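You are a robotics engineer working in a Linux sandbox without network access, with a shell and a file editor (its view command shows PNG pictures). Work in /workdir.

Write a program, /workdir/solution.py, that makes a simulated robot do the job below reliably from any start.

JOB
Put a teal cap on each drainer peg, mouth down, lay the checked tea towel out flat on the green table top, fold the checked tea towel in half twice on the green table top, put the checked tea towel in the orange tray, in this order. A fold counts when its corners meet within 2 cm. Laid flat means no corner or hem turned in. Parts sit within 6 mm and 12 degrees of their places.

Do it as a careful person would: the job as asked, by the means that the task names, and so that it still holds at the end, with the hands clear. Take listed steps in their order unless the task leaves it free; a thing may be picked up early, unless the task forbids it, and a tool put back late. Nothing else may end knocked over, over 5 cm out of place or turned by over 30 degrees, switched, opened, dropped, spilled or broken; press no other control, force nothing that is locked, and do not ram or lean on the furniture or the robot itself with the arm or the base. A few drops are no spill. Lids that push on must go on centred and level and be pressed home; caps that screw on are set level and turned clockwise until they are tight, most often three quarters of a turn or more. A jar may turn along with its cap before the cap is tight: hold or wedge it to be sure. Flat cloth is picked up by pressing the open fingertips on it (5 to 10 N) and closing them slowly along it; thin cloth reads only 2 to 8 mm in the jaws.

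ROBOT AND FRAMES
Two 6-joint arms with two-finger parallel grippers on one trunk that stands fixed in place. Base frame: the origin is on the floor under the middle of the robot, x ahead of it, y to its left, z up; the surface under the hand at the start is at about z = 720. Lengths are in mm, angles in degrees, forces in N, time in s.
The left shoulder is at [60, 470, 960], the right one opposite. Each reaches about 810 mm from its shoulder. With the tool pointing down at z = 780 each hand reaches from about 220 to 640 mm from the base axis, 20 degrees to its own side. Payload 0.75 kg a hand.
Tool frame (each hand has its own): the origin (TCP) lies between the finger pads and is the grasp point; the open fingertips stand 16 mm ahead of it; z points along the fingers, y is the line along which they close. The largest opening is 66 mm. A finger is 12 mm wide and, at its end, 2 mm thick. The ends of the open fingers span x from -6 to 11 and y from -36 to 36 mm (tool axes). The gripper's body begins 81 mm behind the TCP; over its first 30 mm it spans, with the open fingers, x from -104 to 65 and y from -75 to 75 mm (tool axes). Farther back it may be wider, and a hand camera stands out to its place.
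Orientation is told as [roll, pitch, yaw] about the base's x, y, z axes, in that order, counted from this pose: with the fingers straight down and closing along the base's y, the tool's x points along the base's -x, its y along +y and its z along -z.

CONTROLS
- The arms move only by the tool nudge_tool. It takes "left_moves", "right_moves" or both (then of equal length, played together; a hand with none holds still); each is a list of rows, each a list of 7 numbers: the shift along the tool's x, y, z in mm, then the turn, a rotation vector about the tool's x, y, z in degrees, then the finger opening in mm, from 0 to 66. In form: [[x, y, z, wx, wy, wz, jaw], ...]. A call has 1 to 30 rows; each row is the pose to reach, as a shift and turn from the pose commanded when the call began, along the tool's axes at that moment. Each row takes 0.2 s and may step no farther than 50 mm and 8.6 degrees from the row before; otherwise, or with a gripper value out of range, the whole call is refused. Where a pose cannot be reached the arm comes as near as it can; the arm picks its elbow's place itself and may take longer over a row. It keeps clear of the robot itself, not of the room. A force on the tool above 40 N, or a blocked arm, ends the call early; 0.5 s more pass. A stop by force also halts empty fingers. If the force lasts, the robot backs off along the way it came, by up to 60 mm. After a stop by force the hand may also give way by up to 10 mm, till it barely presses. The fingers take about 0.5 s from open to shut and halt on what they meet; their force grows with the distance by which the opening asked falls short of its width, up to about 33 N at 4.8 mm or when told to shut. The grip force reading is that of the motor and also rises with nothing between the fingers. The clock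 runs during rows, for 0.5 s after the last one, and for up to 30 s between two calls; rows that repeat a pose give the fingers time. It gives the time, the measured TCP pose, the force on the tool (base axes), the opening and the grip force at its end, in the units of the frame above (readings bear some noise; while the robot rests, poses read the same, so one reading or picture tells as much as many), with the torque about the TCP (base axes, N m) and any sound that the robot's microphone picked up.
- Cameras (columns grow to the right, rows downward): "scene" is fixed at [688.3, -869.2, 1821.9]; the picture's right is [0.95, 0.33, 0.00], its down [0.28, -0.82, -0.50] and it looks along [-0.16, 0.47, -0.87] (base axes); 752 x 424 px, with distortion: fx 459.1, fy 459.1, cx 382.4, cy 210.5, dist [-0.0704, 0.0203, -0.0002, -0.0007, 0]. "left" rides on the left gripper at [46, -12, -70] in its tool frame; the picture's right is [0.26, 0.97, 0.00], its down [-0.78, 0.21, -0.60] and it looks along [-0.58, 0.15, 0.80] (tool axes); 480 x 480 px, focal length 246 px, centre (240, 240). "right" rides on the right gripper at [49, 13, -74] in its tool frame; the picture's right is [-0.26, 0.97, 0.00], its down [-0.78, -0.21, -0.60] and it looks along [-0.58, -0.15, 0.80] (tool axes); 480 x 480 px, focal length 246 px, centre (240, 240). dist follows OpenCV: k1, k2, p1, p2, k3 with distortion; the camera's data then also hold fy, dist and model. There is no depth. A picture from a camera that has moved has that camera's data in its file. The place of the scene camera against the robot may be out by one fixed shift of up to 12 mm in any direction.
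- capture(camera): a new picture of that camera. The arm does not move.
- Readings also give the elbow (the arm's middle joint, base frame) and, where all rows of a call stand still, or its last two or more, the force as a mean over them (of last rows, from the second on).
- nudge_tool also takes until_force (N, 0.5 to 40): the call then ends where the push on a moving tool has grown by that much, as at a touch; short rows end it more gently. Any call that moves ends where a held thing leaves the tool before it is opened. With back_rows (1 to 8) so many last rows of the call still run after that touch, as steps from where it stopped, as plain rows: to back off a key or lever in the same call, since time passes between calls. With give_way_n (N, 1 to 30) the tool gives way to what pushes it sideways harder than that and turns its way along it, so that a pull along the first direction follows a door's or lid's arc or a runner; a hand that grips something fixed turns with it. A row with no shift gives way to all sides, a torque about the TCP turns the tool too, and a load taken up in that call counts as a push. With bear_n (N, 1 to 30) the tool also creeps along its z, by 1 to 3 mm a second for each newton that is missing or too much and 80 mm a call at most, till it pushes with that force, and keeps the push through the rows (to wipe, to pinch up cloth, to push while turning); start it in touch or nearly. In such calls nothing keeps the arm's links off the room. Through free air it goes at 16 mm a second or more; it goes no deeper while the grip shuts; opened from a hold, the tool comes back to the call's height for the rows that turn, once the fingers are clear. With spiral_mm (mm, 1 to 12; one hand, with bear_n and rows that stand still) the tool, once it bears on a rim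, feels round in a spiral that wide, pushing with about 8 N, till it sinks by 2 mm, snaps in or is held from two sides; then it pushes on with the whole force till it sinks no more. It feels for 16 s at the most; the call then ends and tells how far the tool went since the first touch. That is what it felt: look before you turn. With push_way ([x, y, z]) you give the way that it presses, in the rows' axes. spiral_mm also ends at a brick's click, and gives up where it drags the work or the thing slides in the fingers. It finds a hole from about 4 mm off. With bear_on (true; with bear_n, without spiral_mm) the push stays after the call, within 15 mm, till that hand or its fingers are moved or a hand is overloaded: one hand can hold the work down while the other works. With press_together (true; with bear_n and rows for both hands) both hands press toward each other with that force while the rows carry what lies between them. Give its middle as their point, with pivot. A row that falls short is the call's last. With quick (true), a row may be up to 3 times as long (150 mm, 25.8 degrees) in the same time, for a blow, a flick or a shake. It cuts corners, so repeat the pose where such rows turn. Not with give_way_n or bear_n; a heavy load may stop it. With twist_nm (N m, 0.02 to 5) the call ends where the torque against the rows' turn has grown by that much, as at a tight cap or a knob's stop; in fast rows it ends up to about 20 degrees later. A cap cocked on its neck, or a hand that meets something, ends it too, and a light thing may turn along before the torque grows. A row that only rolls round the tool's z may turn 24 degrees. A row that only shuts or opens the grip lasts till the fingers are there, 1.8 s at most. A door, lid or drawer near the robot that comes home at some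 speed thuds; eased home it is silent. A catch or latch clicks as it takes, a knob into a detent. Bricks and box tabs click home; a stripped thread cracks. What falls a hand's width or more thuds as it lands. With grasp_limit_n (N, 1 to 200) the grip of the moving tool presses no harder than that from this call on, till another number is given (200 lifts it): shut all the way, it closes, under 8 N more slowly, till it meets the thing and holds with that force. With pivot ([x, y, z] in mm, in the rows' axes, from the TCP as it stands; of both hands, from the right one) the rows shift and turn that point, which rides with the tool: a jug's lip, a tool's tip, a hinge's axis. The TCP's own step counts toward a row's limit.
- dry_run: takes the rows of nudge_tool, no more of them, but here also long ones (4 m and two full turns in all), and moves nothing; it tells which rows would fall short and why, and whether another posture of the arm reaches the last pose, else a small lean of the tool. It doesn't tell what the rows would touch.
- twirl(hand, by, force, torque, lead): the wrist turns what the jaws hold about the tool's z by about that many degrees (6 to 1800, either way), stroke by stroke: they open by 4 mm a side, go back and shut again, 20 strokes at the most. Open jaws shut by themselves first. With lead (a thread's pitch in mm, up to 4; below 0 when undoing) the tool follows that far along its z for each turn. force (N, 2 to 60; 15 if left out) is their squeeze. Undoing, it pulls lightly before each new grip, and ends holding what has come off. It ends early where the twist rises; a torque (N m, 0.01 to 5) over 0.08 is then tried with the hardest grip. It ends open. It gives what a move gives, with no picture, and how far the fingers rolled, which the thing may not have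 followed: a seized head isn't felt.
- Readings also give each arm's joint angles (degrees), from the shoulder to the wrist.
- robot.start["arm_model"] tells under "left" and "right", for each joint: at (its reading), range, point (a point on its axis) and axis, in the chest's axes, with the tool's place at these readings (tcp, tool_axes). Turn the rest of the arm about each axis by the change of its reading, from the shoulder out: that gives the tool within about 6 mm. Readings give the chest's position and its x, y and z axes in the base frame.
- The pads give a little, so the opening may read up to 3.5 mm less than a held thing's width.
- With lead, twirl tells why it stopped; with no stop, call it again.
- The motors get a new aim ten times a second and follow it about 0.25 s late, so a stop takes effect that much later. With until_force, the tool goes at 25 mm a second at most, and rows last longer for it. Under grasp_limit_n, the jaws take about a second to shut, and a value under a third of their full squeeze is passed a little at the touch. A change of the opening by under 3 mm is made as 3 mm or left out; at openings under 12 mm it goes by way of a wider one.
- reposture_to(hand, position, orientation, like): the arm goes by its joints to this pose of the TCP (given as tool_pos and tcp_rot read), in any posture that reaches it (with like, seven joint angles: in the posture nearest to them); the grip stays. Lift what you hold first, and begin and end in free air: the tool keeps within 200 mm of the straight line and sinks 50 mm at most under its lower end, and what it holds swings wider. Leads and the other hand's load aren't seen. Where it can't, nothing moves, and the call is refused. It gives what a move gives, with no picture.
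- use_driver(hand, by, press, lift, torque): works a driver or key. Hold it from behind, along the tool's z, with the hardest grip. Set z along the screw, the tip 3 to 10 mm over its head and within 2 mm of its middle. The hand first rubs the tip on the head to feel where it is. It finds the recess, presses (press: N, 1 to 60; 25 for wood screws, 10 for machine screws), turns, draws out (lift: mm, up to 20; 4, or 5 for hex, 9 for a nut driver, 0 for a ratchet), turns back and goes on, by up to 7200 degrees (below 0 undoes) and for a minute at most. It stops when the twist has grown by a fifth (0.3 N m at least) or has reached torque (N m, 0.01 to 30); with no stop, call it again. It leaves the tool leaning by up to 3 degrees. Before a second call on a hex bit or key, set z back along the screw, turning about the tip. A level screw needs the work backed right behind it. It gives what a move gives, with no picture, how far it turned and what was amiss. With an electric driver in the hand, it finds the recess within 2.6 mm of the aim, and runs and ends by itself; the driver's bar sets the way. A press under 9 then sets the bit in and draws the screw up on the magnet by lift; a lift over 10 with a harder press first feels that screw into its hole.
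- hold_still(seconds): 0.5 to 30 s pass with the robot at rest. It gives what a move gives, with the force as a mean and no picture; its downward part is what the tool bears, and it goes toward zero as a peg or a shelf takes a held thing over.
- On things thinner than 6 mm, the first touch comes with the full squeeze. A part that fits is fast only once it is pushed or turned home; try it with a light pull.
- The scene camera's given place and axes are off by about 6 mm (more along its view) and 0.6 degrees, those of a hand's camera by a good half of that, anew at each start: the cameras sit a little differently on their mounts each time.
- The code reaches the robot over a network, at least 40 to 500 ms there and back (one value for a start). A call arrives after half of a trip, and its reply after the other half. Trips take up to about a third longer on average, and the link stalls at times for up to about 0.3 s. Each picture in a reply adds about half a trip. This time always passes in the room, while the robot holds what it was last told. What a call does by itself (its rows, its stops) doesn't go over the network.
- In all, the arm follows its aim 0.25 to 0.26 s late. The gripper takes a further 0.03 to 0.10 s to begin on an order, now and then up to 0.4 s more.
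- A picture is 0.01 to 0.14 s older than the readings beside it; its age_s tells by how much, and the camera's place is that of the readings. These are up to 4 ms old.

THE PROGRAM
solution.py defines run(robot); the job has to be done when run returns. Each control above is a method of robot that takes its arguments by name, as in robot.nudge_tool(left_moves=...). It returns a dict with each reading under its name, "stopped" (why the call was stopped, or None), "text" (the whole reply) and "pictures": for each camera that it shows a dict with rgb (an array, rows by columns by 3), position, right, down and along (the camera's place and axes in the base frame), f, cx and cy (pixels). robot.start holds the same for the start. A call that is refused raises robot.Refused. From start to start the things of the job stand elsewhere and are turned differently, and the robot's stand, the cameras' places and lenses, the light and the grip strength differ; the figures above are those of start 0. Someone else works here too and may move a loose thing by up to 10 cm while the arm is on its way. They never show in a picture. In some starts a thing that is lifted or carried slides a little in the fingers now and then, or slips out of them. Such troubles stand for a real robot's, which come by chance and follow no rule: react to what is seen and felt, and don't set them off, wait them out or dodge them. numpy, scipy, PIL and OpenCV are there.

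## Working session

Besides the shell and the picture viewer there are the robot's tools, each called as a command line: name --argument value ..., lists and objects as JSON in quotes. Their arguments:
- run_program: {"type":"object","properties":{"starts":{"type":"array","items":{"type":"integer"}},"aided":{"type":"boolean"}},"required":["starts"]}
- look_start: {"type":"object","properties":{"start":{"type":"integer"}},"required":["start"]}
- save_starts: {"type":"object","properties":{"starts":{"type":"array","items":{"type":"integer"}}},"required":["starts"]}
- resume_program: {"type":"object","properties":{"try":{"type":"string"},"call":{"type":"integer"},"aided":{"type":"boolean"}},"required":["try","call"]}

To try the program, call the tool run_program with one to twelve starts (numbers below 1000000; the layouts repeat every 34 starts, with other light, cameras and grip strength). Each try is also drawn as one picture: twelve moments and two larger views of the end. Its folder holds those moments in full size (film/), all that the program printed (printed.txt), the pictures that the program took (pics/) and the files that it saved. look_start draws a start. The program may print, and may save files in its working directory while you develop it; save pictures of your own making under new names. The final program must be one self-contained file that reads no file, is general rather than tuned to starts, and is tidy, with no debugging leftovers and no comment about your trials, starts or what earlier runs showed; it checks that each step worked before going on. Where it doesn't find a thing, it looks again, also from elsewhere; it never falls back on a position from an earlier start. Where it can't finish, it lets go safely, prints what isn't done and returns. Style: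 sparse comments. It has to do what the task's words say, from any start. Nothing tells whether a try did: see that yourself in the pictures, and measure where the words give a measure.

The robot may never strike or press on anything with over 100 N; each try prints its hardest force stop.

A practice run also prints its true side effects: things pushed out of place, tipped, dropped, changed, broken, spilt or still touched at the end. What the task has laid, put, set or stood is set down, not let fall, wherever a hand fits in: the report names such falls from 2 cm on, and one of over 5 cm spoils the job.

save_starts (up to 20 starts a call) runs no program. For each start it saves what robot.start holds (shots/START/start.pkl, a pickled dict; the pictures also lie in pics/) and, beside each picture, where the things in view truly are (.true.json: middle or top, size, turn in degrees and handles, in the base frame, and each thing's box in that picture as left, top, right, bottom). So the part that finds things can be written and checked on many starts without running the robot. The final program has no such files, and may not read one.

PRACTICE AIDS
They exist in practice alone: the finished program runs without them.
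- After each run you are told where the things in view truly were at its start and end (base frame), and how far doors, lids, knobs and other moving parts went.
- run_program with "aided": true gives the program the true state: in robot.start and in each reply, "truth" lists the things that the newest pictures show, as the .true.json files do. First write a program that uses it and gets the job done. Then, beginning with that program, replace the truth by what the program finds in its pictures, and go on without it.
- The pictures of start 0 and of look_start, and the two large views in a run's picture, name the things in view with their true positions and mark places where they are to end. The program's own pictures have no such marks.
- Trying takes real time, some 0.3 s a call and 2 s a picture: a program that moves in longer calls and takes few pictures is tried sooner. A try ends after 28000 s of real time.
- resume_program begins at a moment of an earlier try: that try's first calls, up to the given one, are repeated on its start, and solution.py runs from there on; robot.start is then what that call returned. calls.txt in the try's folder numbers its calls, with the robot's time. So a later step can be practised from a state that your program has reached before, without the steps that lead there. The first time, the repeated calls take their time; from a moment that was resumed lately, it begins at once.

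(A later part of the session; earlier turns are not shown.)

View /workdir/v/m.png

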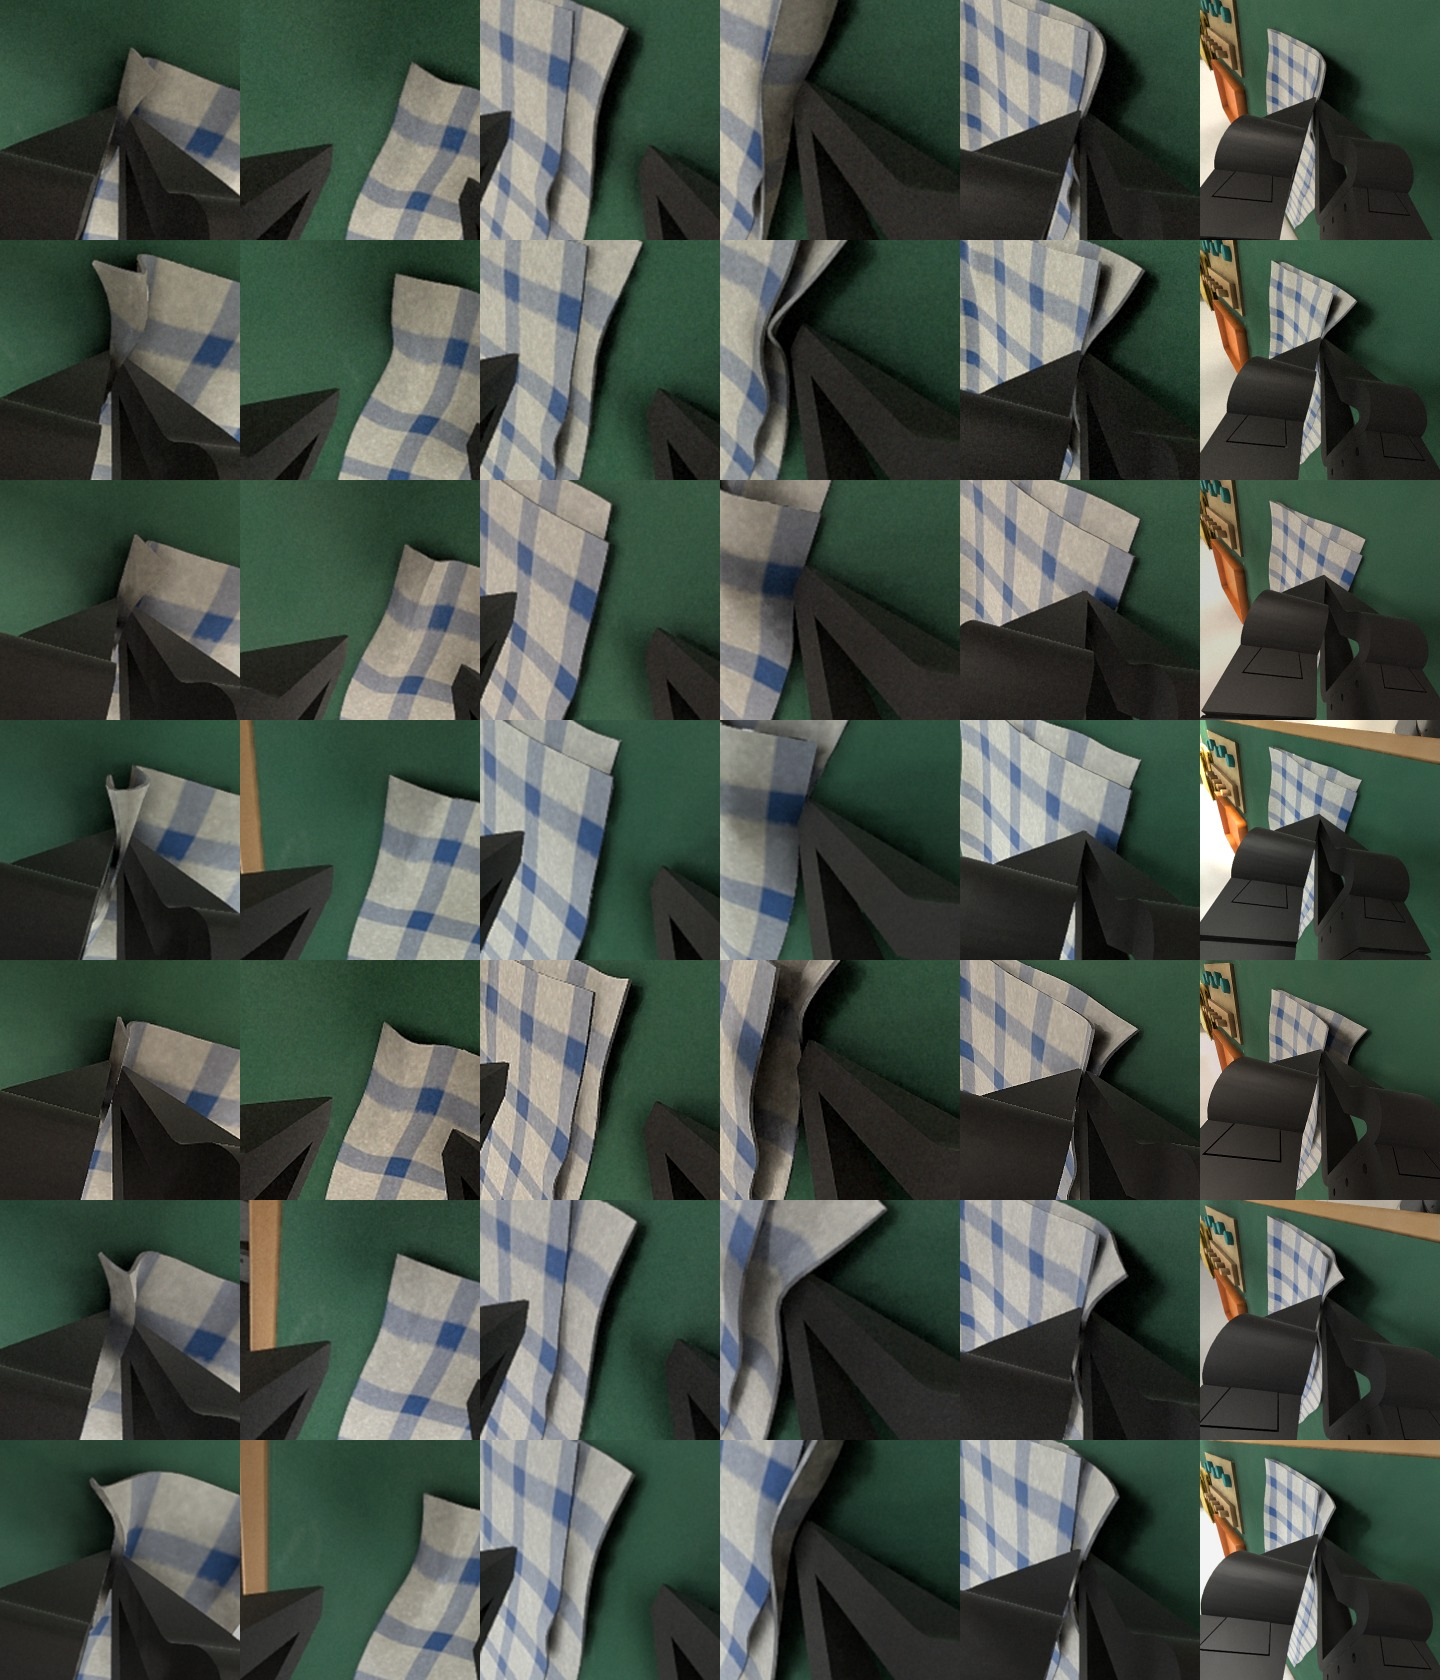

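```bash
cd /workdir && ls && wc -l dev/*.py
```

```text
__pycache__
b.sh
build.sh
dev
last.sh
pics
runs
shots
show.sh
solution.py
start0
v
    33 dev/base0.py
    49 dev/calib2.py
    63 dev/calib_study.py
    23 dev/capdbg.py
   235 dev/caps.py
    14 dev/chg.py
   225 dev/cloth.py
   270 dev/cloth_v1.py
    17 dev/clothdbg.py
    27 dev/col.py
   720 dev/core.py
    12 dev/creep.py
     5 dev/crop.py
    82 dev/dbg.py
    49 dev/dbg2.py
    33 dev/e1.py
    38 dev/e10.py
    38 dev/e11.py
    47 dev/e12.py
    46 dev/e13.py
    25 dev/e14.py
    16 dev/e2.py
    29 dev/e3.py
    26 dev/e4.py
    52 dev/e5.py
    58 dev/e6.py
    59 dev/e7.py
    35 dev/e8.py
    83 dev/e9.py
    30 dev/fake.py
    65 dev/fake2.py
    51 dev/fem.py
    17 dev/fing.py
    55 dev/fing2.py
    30 dev/fric.py
    17 dev/fric2.py
    12 dev/hems.py
    15 dev/hunt.py
    30 dev/hunt2.py
    15 dev/ik.py
    21 dev/ik2.py
   155 dev/lab2.py
    13 dev/layouts.py
    31 dev/ld.py
    17 dev/lookouts.py
    20 dev/main.py
    13 dev/mont.py
    16 dev/nearc.py
    17 dev/pics.py
    22 dev/prev.py
     9 dev/rel.py
    27 dev/snap1.py
    19 dev/sw.py
    18 dev/sw2.py
    11 dev/tr.py
    29 dev/traces.py
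    71 dev/x2.py
   108 dev/x3.py
   119 dev/x4.py
   137 dev/x5.py
   176 dev/x6.py
   188 dev/x7.py
   206 dev/x8.py
   208 dev/x9.py
  4397 total
```

```bash
cd /workdir && cat dev/core.py
```

```text
"""Caps onto the drainer pegs, then the tea towel: laid flat, folded twice, put in the tray."""
import itertools

import cv2
import numpy as np
from scipy.ndimage import binary_fill_holes, distance_transform_edt, map_coordinates
from scipy.optimize import least_squares, minimize
from scipy.spatial.transform import Rotation

SIDES = ('left', 'right')
UP = np.array([0., 0., 1.])
TABLE_Z = 720.
TABLE_SIZE = (580., 1180.)
BOARD_Z = 728.
BOARD_SIZE = (170., 300.)
TRAY_Z, TRAY_RIM = 724., 750.
TRAY_SIZE = (300., 230.)
TIP = np.array([3.7, 0., 16.])
DEADBAND = np.array([.27, .35, .42, .15, .1, .25])
STIFFNESS = np.array([60., 265., 227., 15., 37., 15.])


class Trouble(Exception):
    pass


# ---------------------------------------------------------------- geometry

def norm(v):
    return np.linalg.norm(v, axis=-1)


def unit(v):
    v = np.asarray(v, float)
    return v / np.maximum(norm(v), 1e-9)[..., None]


def heading(deg):
    return np.array([np.cos(np.radians(deg)), np.sin(np.radians(deg))])


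def bearing(v):
    return np.degrees(np.arctan2(v[1], v[0]))


def wrap(deg, period=360):
    return (deg + period / 2) % period - period / 2


def across(v):
    return np.stack([-v[..., 1], v[..., 0]], -1)


def at_height(xy, z):
    xy = np.asarray(xy, float)[..., :2]
    return np.concatenate([xy, np.broadcast_to(z, xy.shape[:-1])[..., None]], -1)


def turn(rotvec):
    return cv2.Rodrigues(np.radians(np.asarray(rotvec, float)))[0]


def rotvec(R):
    return Rotation.from_matrix(R).as_rotvec(degrees=True)


def frame(p=(0, 0, 0), R=np.eye(3)):
    T = np.eye(4)
    T[:3, :3], T[:3, 3] = R, p
    return T


def nudged(x):
    return frame(x[:3], turn(x[3:6]))


def apply(T, points):
    return np.asarray(points, float) @ T[:3, :3].T + T[:3, 3]


def shifted(T, by):
    return frame(T[:3, 3] + by, T[:3, :3])


def pose(p, yaw=0., lean=0., roll=0.):
    """Fingertip pose: the camera faces along yaw, and the fingers lean that way from the vertical."""
    return frame(p, turn([0, 0, yaw]) @ turn([0, -lean, 0]) @ turn([roll, 0, 0]) @ np.diag([-1., 1., -1.]))


def blend(A, B, t):
    R = turn(t * rotvec(B[:3, :3] @ A[:3, :3].T)) @ A[:3, :3]
    return frame(A[:3, 3] + t * (B[:3, 3] - A[:3, 3]), R)


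def rectangle(place, size):
    u = heading(place[2])
    signs = np.array([[-1, -1], [1, -1], [1, 1], [-1, 1]])
    return np.array(place[:2]) + (signs * size / 2) @ np.array([u, across(u)])


def depth_inside(points, corners):
    """How far points lie within a convex, counter-clockwise polygon (below 0: outside)."""
    inward = across(unit(np.roll(corners, -1, 0) - corners))
    return ((np.asarray(points)[..., None, :2] - corners) * inward).sum(-1).min(-1)


def sample(image, uv, outside=0.):
    return map_coordinates(image, [uv[..., 1], uv[..., 0]], order=1, cval=outside)


def disc(radius):
    return cv2.getStructuringElement(cv2.MORPH_ELLIPSE, (2 * radius + 1,) * 2)


def morph(mask, op, radius):
    return cv2.morphologyEx(mask.astype(np.uint8), op, disc(radius)) > 0


def blobs(mask, least):
    count, labels, stats, _ = cv2.connectedComponentsWithStats(mask.astype(np.uint8), connectivity=4)
    order = sorted(range(1, count), key=lambda i: -stats[i, 4])
    return [labels == i for i in order if stats[i, 4] >= least]


def pixels(mask):
    return np.argwhere(mask)[:, ::-1].astype(float)


# ---------------------------------------------------------------- arms

class Arm:
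    """Joint model of one arm, with the offsets that lie between its readings and the truth."""
    JOINTS = [0, 1, 3, 4, 5, 6]

    def __init__(self, side, start):
        model = start['arm_model'][side]
        chest = np.array(start['chest position'])
        self.side = side
        self.rest = np.array(model['at'])[self.JOINTS]
        self.limits = np.array(model['range'])[self.JOINTS]
        self.axes = unit(np.array(model['axis'])[self.JOINTS])
        self.points = np.array(model['point'])[self.JOINTS] + chest
        self.tool = frame(model['tcp'] + chest, Rotation.from_matrix(np.array(model['tool_axes']).T).as_matrix())
        self.shoulder = self.points[1]
        self.error = np.zeros(15)
        self.mount_error = np.zeros(6)
        self.mount = None
        self.jaw = 66.
        self.q = self.rest
        self.read(start)
        self.aim = self.q.copy()
        self.goal = self.tip()

    def chain(self, q):
        T, axes, points = np.eye(4), [], []
        for axis, point, angle in zip(self.axes, self.points, q - self.rest):
            axes.append(T[:3, :3] @ axis)
            points.append(apply(T, point))
            R = turn(axis * angle)
            T = T @ frame(point - R @ point, R)
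        return T @ self.tool, np.array(axes), np.array(points)

    def true_tool(self, q, error=None):
        error = self.error if error is None else error
        offsets = error[:6].copy()
        if error[12:].any():
            T, _, points = self.chain(q)
            outward = unit((points[4] - self.shoulder)[:2])
            offsets[[1, 2, 4]] += error[12:] * ((T[:2, 3] - points[[1, 2, 4], :2]) @ outward) / 300
        R = turn(error[9:12])
        return frame(self.shoulder - R @ self.shoulder + error[6:9], R) @ self.chain(q + offsets)[0]

    def tip(self, q=None):
        return self.true_tool(self.q if q is None else q) @ frame(TIP)

    def bulk(self):
        """Convex lumps that together cover the arm."""
        tool, points = self.true_tool(self.q), self.chain(self.q)[2]
        spine = np.r_[points[[1, 2, 4]], [apply(tool, [0, 0, -130])]]
        cube = np.array(list(itertools.product((-1, 1), repeat=3)))
        lumps = [bead + 42 * cube for a, b in zip(spine, spine[1:]) for bead in np.linspace(a, b, 5)]
        lumps.append(apply(tool, cube * [90, 78, 45] + [-20, 0, -120]))
        return lumps + [apply(tool, finger_points(FINGER_HULL, sign, self.width)) for sign in (-1, 1)]

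    def solve(self, goal, q, as_read=False):
        """Joint readings, found from q on, that bring the fingertips to the goal; None if there are none."""
        for _ in range(40):
            tool, axes, points = self.chain(q if as_read else q + self.error[:6])
            T = tool if as_read else self.tip(q)
            miss = np.r_[goal[:3, 3] - T[:3, 3], 200 * np.radians(rotvec(goal[:3, :3] @ T[:3, :3].T))]
            if norm(miss) < .05:
                inside = (q > self.limits[:, 0] + 2) & (q < self.limits[:, 1] - 2)
                return q if as_read or (inside.all() and q[2] > 10) else None
            J = np.r_[np.cross(axes, T[:3, 3] - points).T, 200 * axes.T]
            step = np.degrees(np.linalg.solve(J.T @ J + 4 * np.eye(6), J.T @ miss))
            q = q + step * min(1, 20 / np.abs(step).max())
        return None

    def overreach(self, T):
        """By how much the wrist lies too far out for the arm's length or the shoulder's stop."""
        wrist = T[:3, 3] - 216 * T[:3, 2] - self.shoulder
        return max(norm(wrist) - 572, np.hypot(max(norm(wrist[:2]) - 300, 0), min(wrist[2] - 57, 0)) - 288)

    def eased(self, T, axis=None):
        """Swings the hand about its fingertips, about the axis if one is given, as far as the reach asks."""
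        if axis is None:
            axis = np.cross(unit(at_height(T[:3, 3] - self.shoulder, 0)), UP)
        for angle, sign in itertools.product(range(42), (1, -1)):
            swung = frame(T[:3, 3], turn(axis * sign * angle) @ T[:3, :3])
            if self.overreach(swung) < 0:
                return swung
        raise Trouble('the %s hand cannot reach %s' % (self.side, T[:3, 3].round()))

    def read(self, reply):
        name = self.side + '_'
        angles = np.array(reply[name + 'joint angles'])[self.JOINTS]
        T = self.chain(angles)[0]
        T[:3, 3] = reply[name + 'tool_pos']
        fine = self.solve(T, angles, as_read=True)
        self.q = angles if fine is None or np.abs(fine - angles).max() > .3 else fine
        self.width = reply[name + 'width']
        self.force = np.array(reply.get(name + 'mean force', reply[name + 'ft_force']))

    def joint_path(self, poses):
        q, path = self.q, []
        for T in poses:
            q = self.solve(T, q)
            if q is None:
                raise Trouble('the %s hand cannot reach %s' % (self.side, T[:3, 3].round()))
            path.append(q)

    def aims(self, path):
        """Commands that lead each joint by what its friction holds it back."""
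        lead, last, aims = np.clip(self.aim - self.q, -DEADBAND, DEADBAND), self.q, []
        for q in path:
            moving = np.abs(q - last) > DEADBAND / 3
            lead = np.where(moving, np.sign(q - last) * DEADBAND, lead)
            last = np.where(moving, q, last)
            aims.append(q + lead)
        return aims

    def strain(self, q, force):
        """By how much the commands must lead the joints for the fingertips to push with that force."""
        tool, axes, points = self.chain(q)
        return np.degrees(np.cross(axes, apply(tool, TIP) - points) @ force / 1000 / STIFFNESS)

    def rows(self, aims, jaws):
        back = np.linalg.inv(self.chain(self.aim)[0])
        steps = [back @ self.chain(q)[0] for q in aims]
        return [[*map(float, T[:3, 3]), *map(float, rotvec(T[:3, :3])), float(jaw)] for T, jaw in zip(steps, jaws)]


class Hands:
    """Moves one or both hands; poses are those of the point between the fingertips."""

    def __init__(self, robot):
        self.robot = robot
        self.arms = {side: Arm(side, robot.start) for side in SIDES}

    def __getitem__(self, side):
        return self.arms[side]

    def send(self, aims, jaws=None, free=True, **options):
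        jaws = {s: (jaws or {}).get(s, [self[s].jaw] * len(aims[s])) for s in aims}
        reply = self.robot.nudge_tool(**{s + '_moves': self[s].rows(aims[s], jaws[s]) for s in aims}, **options)
        for side, arm in self.arms.items():
            before = arm.q
            arm.read(reply)
            if side in aims:
                arm.jaw = jaws[side][-1]
                arm.aim = arm.q.copy() if reply['stopped'] else aims[side][-1]
                if free:
                    lead = np.clip(arm.aim - arm.q, -2 * DEADBAND, 2 * DEADBAND)
                    arm.aim = arm.q + np.where(np.abs(arm.q - before) > .2, (lead + np.sign(lead) * DEADBAND) / 2, lead)
        return reply

    def follow(self, paths, step=30., jaws=None, settle=0.):
        """Runs the hands together through their lists of poses, easing in and out."""
        keys = {s: [self[s].tip()] + list(path) for s, path in paths.items()}
        legs = [max(max(norm(k[i + 1][:3, 3] - k[i][:3, 3]) / step,
                        norm(rotvec(k[i + 1][:3, :3] @ k[i][:3, :3].T)) / 6, 1e-3) for k in keys.values())
                for i in range(len(next(iter(keys.values()))) - 1)]
        marks = np.r_[0, np.cumsum(legs)]
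        speeds = np.ones(int(np.ceil(marks[-1])) + 1)
        speeds[[0, -1]] = .5
        places = np.interp(np.cumsum(speeds) / speeds.sum() * marks[-1], marks, np.arange(len(marks)))
        aims = {}
        for side, k in keys.items():
            poses = [blend(k[min(int(t), len(legs) - 1)], k[min(int(t) + 1, len(legs))], t - min(int(t), len(legs) - 1))
                     for t in places]
            aims[side] = self[side].aims(self[side].joint_path(poses))
        ease = int(max(norm(self[s].tip(a[0])[:3, 3] - self[s].tip(self[s].aim)[:3, 3]) for s, a in aims.items()) / 36)
        aims = {s: [*np.linspace(self[s].aim, a[0], ease + 2)[1:-1], *a] for s, a in aims.items()}
        for i in range(0, len(places) + ease, 30):
            part = {s: a[i:i + 30] for s, a in aims.items()}
            reply = self.send(part, {s: [w] * len(part[s]) for s, w in (jaws or {}).items()})
            astray = max(norm(self[s].tip()[:3, 3] - self[s].tip(part[s][-1])[:3, 3]) for s in part)
            if reply['stopped'] or astray > 45:
                raise Trouble('a move was cut short: %s' % reply['stopped'])
        for side in keys:
            self[side].goal = keys[side][-1]
        if settle:
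            self.settle(list(keys), settle)

    def move(self, side, goal, step=30., jaw=None, settle=0.):
        self.follow({side: [goal]}, step, None if jaw is None else {side: jaw}, settle)

    def settle(self, sides, within):
        for _ in range(5):
            aims = {}
            for arm in map(self.arms.get, sides):
                off = (arm.goal[:3, 3] - arm.tip()[:3, 3]) * [1, 1, .5]
                if norm(off) > within:
                    miss = arm.joint_path([shifted(arm.tip(), off)])[0] - arm.q
                    lead = np.sign(miss) * np.maximum(np.sign(miss) * (arm.aim - arm.q), .6 * DEADBAND)
                    aims[arm.side] = [np.where(np.abs(miss) > .07, arm.q + miss + lead, arm.aim)] * 2
            if not aims:
                return
            self.send(aims)

    def press(self, goals, force):
        """Lowers the fingertips onto the goals and leaves them pressing down there."""
        aims = {}
        for side, goal in goals.items():
            arm = self[side]
            way = [blend(arm.tip(), goal, t) for t in (.3, .6, .85, 1)]
            aims[side] = arm.aims(arm.joint_path(way))
            aims[side] += [aims[side][-1] + t * arm.strain(aims[side][-1], -force * UP) for t in (.4, .8, 1, 1)]
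            arm.goal = goal
        return self.send(aims, free=False)

    def drag(self, paths, forces, jaws=None):
        """Runs the hands through one pose a row, each pressing down with its force."""
        aims = {s: [q + self[s].strain(q, -forces[s] * UP) for q in self[s].aims(self[s].joint_path(path + path[-1:]))]
                for s, path in paths.items()}
        for i in range(0, len(next(iter(aims.values()))), 30):
            widths = {s: [*w, w[-1]][i:i + 30] for s, w in (jaws or {}).items()}
            if self.send({s: a[i:i + 30] for s, a in aims.items()}, widths, free=False)['stopped']:
                break

    def rise(self, sides, by):
        self.follow({s: [shifted(self[s].tip(), by * UP)] for s in sides}, 15)

    def park(self, *sides):
        self.follow({s: [pose([330, 420 if s == 'left' else -420, 900])] for s in sides}, 40, {s: 66 for s in sides})

    def set_jaws(self, widths, rows=1, free=True, **options):
        aims = {s: [self[s].aim] * (rows + 1) for s in widths}
        jaws = {s: [*np.linspace(self[s].jaw, w, rows + 1)[1:], w] for s, w in widths.items()}
        return self.send(aims, jaws, free, **options)


# ---------------------------------------------------------------- pictures

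def finger_points(local, sign, width):
    return (np.array(local, float) + [0, width / 2, 0]) * [1, sign, 1]


def finger_outline(width):
    """Points on the edges of the fingers that the hand's camera sees against the room, and their directions."""
    edges = [([8.3, 3, 16], [17.1, 19, -25], np.linspace(.08, .6, 12)),
             ([-1, 0, 16], [8.3, 0, 16], np.linspace(.2, .8, 6)),
             ([-20.5, 5, -40], [-1, 0, 16], np.linspace(.1, .95, 16))]
< truncated lines 365-426 >
        return at_height(flat, 1.) @ self.T[:3, :3].T

    def ground(self, uv, z=TABLE_Z):
        rays = self.rays(uv)
        return (self.T[:3, 3] + rays * ((z - self.T[2, 3]) / np.minimum(rays[..., 2:], -1e-3)))[..., :2]

    def sees(self, points):
        ahead = (np.asarray(points) - self.T[:3, 3]) @ self.T[:3, 2] > 10
        return ahead & (sample(self.hidden.astype(np.float32), self.project(points), 1.) < .01)

    def normals(self, points, ways, T=None):
        uv = self.project(points, T)
        return uv, across(unit(self.project(points + ways, T) - uv))

    def mask_fingers(self):
        T = self.arm.mount @ nudged(self.arm.mount_error)
        mask = np.zeros(self.hidden.shape, np.uint8)
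        for sign in (-1, 1):
            uv = self.project(finger_points(FINGER_HULL, sign, self.width), T)
            cv2.fillConvexPoly(mask, cv2.convexHull(np.clip(uv, -9000, 9000).astype(np.int32)), 1)
        mask[int(.86 * len(mask)):] = 1
        self.hidden = morph(mask, cv2.MORPH_DILATE, 2)

    def mask_arm(self, arm):
        mask = np.zeros(self.hidden.shape, np.uint8)
        for lump in arm.bulk():
            ahead = (lump - self.T[:3, 3]) @ self.T[:3, 2] > 15
            if ahead.sum() > 2:
                uv = np.clip(self.project(lump[ahead]), -9000, 9000)
                cv2.fillConvexPoly(mask, cv2.convexHull(uv.astype(np.int32)), 1)
        self.hidden = self.hidden | morph(mask, cv2.MORPH_DILATE, 2)


class Plan:
    """A level grid onto which pictures are projected."""

    def __init__(self, corners, margin, step):
        self.low, self.step = np.min(corners, 0)[:2] - margin, step
        axes = map(np.arange, self.low, np.max(corners, 0)[:2] + margin, (step, step))
        self.points = np.stack(np.meshgrid(*axes), -1)

    def of(self, view, image, z):
        points = at_height(self.points, z)
        uv = view.project(points).astype(np.float32)
        return cv2.remap(image.astype(np.float32), uv, None, cv2.INTER_LINEAR), view.sees(points)

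    def at(self, image, xy):
        return sample(image, (xy - self.low) / self.step)

    def vote(self, views, verdict, z):
        """The verdict (1, -1, or 0 for none) on each point, led by the view that shows it sharpest."""
        votes = 0.
        for view in views:
            value, seen = self.of(view, verdict(view), z)
            rays = at_height(self.points, z) - view.T[:3, 3]
            votes = votes + seen * value * (view.f[0] * rays[..., 2] / norm(rays) ** 2) ** 6
        return np.sign(votes) * (np.abs(votes) > 1e-6)

    def fit(self, verdicts, size):
        """Centre and angle of the rectangle of that size whose verdicts add up to most."""
        verdicts = verdicts.astype(np.float32)
        middle, steps = np.median(self.points[verdicts > 0], 0), np.arange(-420, 420, 3.)

        def best_at(angle):
            u = heading(angle)
            grid = middle + steps[None, :, None] * u + steps[:, None, None] * across(u)
            sums = cv2.boxFilter(self.at(verdicts, grid), -1, tuple(int(s / 6) * 2 + 1 for s in size), normalize=False)
            return sums.max(), *grid.reshape(-1, 2)[sums.argmax()], angle

        rough = max(map(best_at, range(-90, 90, 4)))[3]
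        return np.array(max(map(best_at, rough + np.arange(-3, 3.1, .5)))[1:])


def steepest(image, uv, normals, reach):
    """Where the image rises most along each normal, and by how much."""
    steps = np.arange(-reach - .75, reach + .76, .25)
    values = sample(image, uv[:, None] + steps[:, None] * normals[:, None], np.nan)
    rise = np.nan_to_num(values[:, 6:] - values[:, :-6], nan=-1e3)
    best = rise.argmax(1)
    inner = (best > 0) & (best < rise.shape[1] - 1) & np.isfinite(values).all(1)
    return uv + steps[best + 3][:, None] * normals, np.where(inner, rise.max(1), 0.)


# ---------------------------------------------------------------- calibration

class Rig:
    """Finds the table, the draining board and the true poses of arms and cameras from the edges they show."""
    ARM_SPREAD = [.7, .7, .7, 3, 2, 3, 4, 4, 4, .4, .4, .4, .3, .3, .3]
    MOUNT_SPREAD = [5, 5, 5, .35, .35, .35]
    SCENE_SPREAD = [10, 10, 14, .6, .6, .6, 1.]

    def __init__(self, robot, hands):
        self.robot, self.hands = robot, hands
        self.table, self.board, self.tray = np.zeros((3, 3))
        self.scene_error = np.zeros(7)
        self.views, self.finger_edges = [], {}

    def look(self, name):
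        picture = self.robot.capture(camera=name)['pictures'][name]
        arm = self.hands.arms.get(name)
        view = View(name, picture, arm)
        if arm:
            view.mount = np.linalg.inv(arm.chain(view.q)[0]) @ view.given
            if arm.mount is None:
                arm.mount = view.mount
        self.place(view)
        for other in self.hands.arms.values():
            if other is not arm and self.finger_edges:
                view.mask_arm(other)
        return view

    def place(self, view):
        view.T, view.f = self.camera(view, self.packed())
        if view.arm:
            view.mask_fingers()

    def packed(self):
        arms = [np.r_[self.hands[s].error, self.hands[s].mount_error] for s in SIDES]
        return np.r_[arms[0], arms[1], self.scene_error, self.table, self.board]

    def unpack(self, x):
        for side, part in zip(SIDES, (x[:21], x[21:42])):
            self.hands[side].error, self.hands[side].mount_error = part[:15], part[15:]
        self.scene_error, self.table, self.board = x[42:49], x[49:52], x[52:55]

    def camera(self, view, x):
        if not view.arm:
            return view.given @ nudged(x[42:48]), view.given_f * (1 + x[48] / 100)
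        part = x[21 * SIDES.index(view.name):]
        return view.arm.true_tool(view.q, part[:15]) @ view.mount @ nudged(part[15:21]), view.given_f

    @staticmethod
    def lines(x):
        """Ends of the table's and the board's edges; seen from above, the green lies on their left."""
        table = at_height(rectangle(x[49:52], TABLE_SIZE), TABLE_Z)
        board = at_height(rectangle(x[52:55], BOARD_SIZE)[::-1], BOARD_Z)
        return np.r_[table, board], np.r_[np.roll(table, -1, 0), np.roll(board, -1, 0)]

    def outline(self):
        return rectangle(self.table, TABLE_SIZE)

    def guess_table(self, view):
        felt = blobs(morph(view.green, cv2.MORPH_OPEN, 2), 400)
        if not felt:
            return False
        low, high = np.percentile(view.ground(pixels(np.any(felt, 0))), [.1, 99.9], axis=0)
        self.table = np.array([high[0] - TABLE_SIZE[0] / 2, (low[1] + high[1]) / 2, 0.])
        return abs(high[1] - low[1] - TABLE_SIZE[1]) < 90

    def guess_board(self, view):
        wood = pixels((view.wood | view.teal) & ~view.hidden)
        wood = wood[depth_inside(view.ground(wood), self.outline()) > 20].astype(int)
        mask = np.zeros(view.wood.shape, bool)
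        mask[wood[:, 1], wood[:, 0]] = True
        for blob in blobs(morph(mask, cv2.MORPH_OPEN, 3), 800):
            centre, size, angle = cv2.minAreaRect(view.ground(pixels(blob), BOARD_Z).astype(np.float32))
            if np.abs(np.sort(size) - BOARD_SIZE).max() < 45:
                self.board = np.r_[centre, wrap(angle + (0 if size[0] < size[1] else 90), 180)]
                return True
        return False

    def survey(self):
        hands = self.hands
        table = board = False
        for right in ([330, -400, 1020], [300, -560, 1000], [420, -250, 1020], [230, -330, 1050]):
            hands.follow({'left': [pose([330, 260, 980], 0, -15)], 'right': [pose(right, 0, -20)]}, 40)
            scene, above = self.look('scene'), self.look('right')
            table = table or self.guess_table(scene)
            board = table and (self.guess_board(scene) or self.guess_board(above))
            if board:
                break
        else:
            raise Trouble('the table and the draining board are not in sight')
        self.views = [scene, above, self.look('left')]
        t, b = at_height(self.table, TABLE_Z), at_height(self.board, TABLE_Z)
        for left, right in ((pose(t + [-150, 400, 150], 50), pose(b + [20, -20, 150], 60)),
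                            (pose(t + [-20, 300, 120], -35, 25), pose(b + [-30, 0, 90], 0)),
                            (pose(t + [-160, 220, 140], -75, 5), pose(b + [30, 0, 150], -60)),
                            (pose(t + [-110, 400, 170], -150, -10), pose(b + [50, 230, 130], 55, 25)),
                            (pose(t + [-140, 440, 110], -20, 0), pose(b + [130, 120, 180], 150, -10))):
            hands.follow({'left': [left], 'right': [right]}, 40)
            self.views += [self.look(side) for side in SIDES]
        self.calibrate()
        self.locate_tray(self.views)

    def locate_tray(self, views):
        plan = Plan(self.outline(), 0, 2.)
        orange = plan.vote(views, lambda view: view.orange * 1. - view.green, TRAY_RIM)
        orange[depth_inside(plan.points, self.outline()) < 20] = 0
        if (orange > 0).sum() * plan.step ** 2 < .3 * np.prod(TRAY_SIZE):
            raise Trouble('the tray is not in sight')
        self.tray = plan.fit(orange, TRAY_SIZE)

    def fit_fingers(self, side):
        views = [v for v in self.views if v.name == side]
        arm, view = self.hands[side], views[0]
        light = np.sqrt(np.mean([np.minimum(v.bright, 140) for v in views], 0))
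        points, ways = finger_outline(view.width)
        _, normals = view.normals(points, ways, arm.mount)
        shifts = np.array(list(itertools.product(np.arange(-15, 15.1, 1.5), repeat=3)))
        uv = view.project(points - (shifts @ arm.mount[:3, :3].T)[:, None], arm.mount)
        score = np.clip(sample(light, uv + 2.5 * normals) - sample(light, uv - 2.5 * normals), -2, 2).mean(1)
        arm.mount_error = np.r_[shifts[score.argmax()], 0, 0, 0]
        uv, normals = view.normals(points, ways, arm.mount @ nudged(arm.mount_error))
        self.finger_edges[side] = view, points, steepest(light ** 2, uv, normals, 4)[0], normals

    def match_roughly(self, view, gate):
        """Pairs the wooden rims of the green with the nearest edge of the model that faces the same way."""
        soft = cv2.GaussianBlur(view.green.astype(np.float32), (0, 0), 2)
        uv = pixels(view.green & ~morph(view.green, cv2.MORPH_ERODE, 1) & ~view.hidden)[::3]
        outward = -unit(np.stack([sample(cv2.Sobel(soft, -1, *d), uv) for d in ((1, 0), (0, 1))], -1))
        wood, green = view.wood.astype(np.float32), view.green.astype(np.float32)
        keep = np.max([sample(wood, uv + d * outward) for d in (2, 3, 5)], 0) > .5
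        keep &= sample(green, uv - 5 * outward) > .5
        uv, outward = uv[keep], outward[keep]
        line, share, points, ways = self.edge_samples(view, 4)
        if not len(uv) or not len(line):
            return line[:0], share[:0], uv[:0], uv[:0]
        model, normals = view.normals(points, ways)
        gaps = norm(uv[:, None] - model) + 1e4 * (outward @ normals.T < .9)
        nearest, keep = gaps.argmin(1), gaps.min(1) < gate
        nearest = nearest[keep]
        return line[nearest], share[nearest], uv[keep], normals[nearest]

    def edge_samples(self, view, spacing):
        starts, ends = self.lines(self.packed())
        counts = (norm(ends - starts) / spacing).astype(int)
        line = np.repeat(np.arange(8), counts)
        share = np.concatenate([np.linspace(.01, .99, n) for n in counts])
        points = starts[line] + share[:, None] * (ends - starts)[line]
        keep = (points - view.T[:3, 3]) @ view.T[:3, 2] > 30
        keep &= np.abs(view.project(points) - view.centre).max(1) < 1.3 * view.centre.max()
        return line[keep], share[keep], points[keep], unit(ends - starts)[line[keep]]

    def match_finely(self, view, reach):
        line, share, points, ways = self.edge_samples(view, 3)
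        uv, normals = view.normals(points, ways)
        apart = np.diff(np.floor(np.cumsum(np.r_[0, norm(np.diff(uv, axis=0))]) / 6), prepend=-1) > 0
        found, rise = steepest(view.smooth[..., 0], uv, normals, reach)
        wood, green = view.wood.astype(np.float32), view.green.astype(np.float32)
        keep = apart & (rise > 4) & view.sees(points)
        keep &= np.max([sample(wood, found + d * normals) for d in (1.5, 2.5)], 0) > .5
        keep &= np.max([sample(green, found - d * normals) for d in (4, 8, 12)], 0) > .5
        return line[keep], share[keep], found[keep], normals[keep]

    def edge_misses(self, view, match, x):
        line, share, uv, normals = match
        starts, ends = self.lines(x)
        points = starts[line] + share[:, None] * (ends - starts)[line]
        return ((view.project(points, *self.camera(view, x)) - uv) * normals).sum(1)

    def adjust(self, matches, tolerance, rounds=2):
        spread = np.r_[(self.ARM_SPREAD + self.MOUNT_SPREAD) * 2, self.SCENE_SPREAD, 1e4, 1e4, 1., 1e4, 1e4, 1e3]
        x = self.packed()

        def finger_misses(side, x):
            view, points, uv, normals = self.finger_edges[side]
            T = view.arm.mount @ nudged(x[21 * SIDES.index(side) + 15:])
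            return 2 * ((view.project(points, T) - uv) * normals).sum(1)

        terms = [(lambda x, v=v, m=m: self.edge_misses(v, m, x), v.name, tolerance, .4 / max(tolerance, 1))
                 for v, m in zip(self.views, matches) if len(m[0])]
        terms += [(lambda x, s=s: finger_misses(s, x), s, 2., 1.) for s in self.finger_edges]
        columns = {'left': range(21), 'right': range(21, 42), 'scene': range(42, 49)}
        for _ in range(rounds):
            H, g = np.diag(spread ** -2.), x / spread ** 2
            for misses, name, scale, weight in terms:
                r = misses(x)
                J = np.zeros((len(r), len(x)))
                for i in [*columns[name], *range(49, 55)]:
                    J[:, i] = (misses(x + .01 * np.eye(len(x))[i]) - r) / .01
                w = weight ** 2 / (1 + (r / scale) ** 2)
                H, g = H + J.T @ (w[:, None] * J), g + J.T @ (w * r)
            x = x - np.linalg.solve(H, g)
        self.unpack(x)
        for view in self.views:
            self.place(view)

    def calibrate(self):
        """Fits everything to the views gathered so far; gives the usual miss of their edges in pixels."""
        for side in SIDES:
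            if side not in self.finger_edges and any(v.name == side for v in self.views):
                self.fit_fingers(side)
        for view in self.views:
            self.place(view)
        for gate in (55, 40, 25, 12):
            self.adjust([self.match_roughly(v, gate) for v in self.views], gate / 4)
        for reach in (5, 3):
            matches = [self.match_finely(v, reach) for v in self.views]
            self.adjust(matches, 1.)
        for arm in self.hands.arms.values():
            arm.goal = arm.tip()
        return [np.median(np.abs(self.edge_misses(v, m, self.packed()))) if len(m[0]) > 10 else np.inf
                for v, m in zip(self.views, matches)]
```

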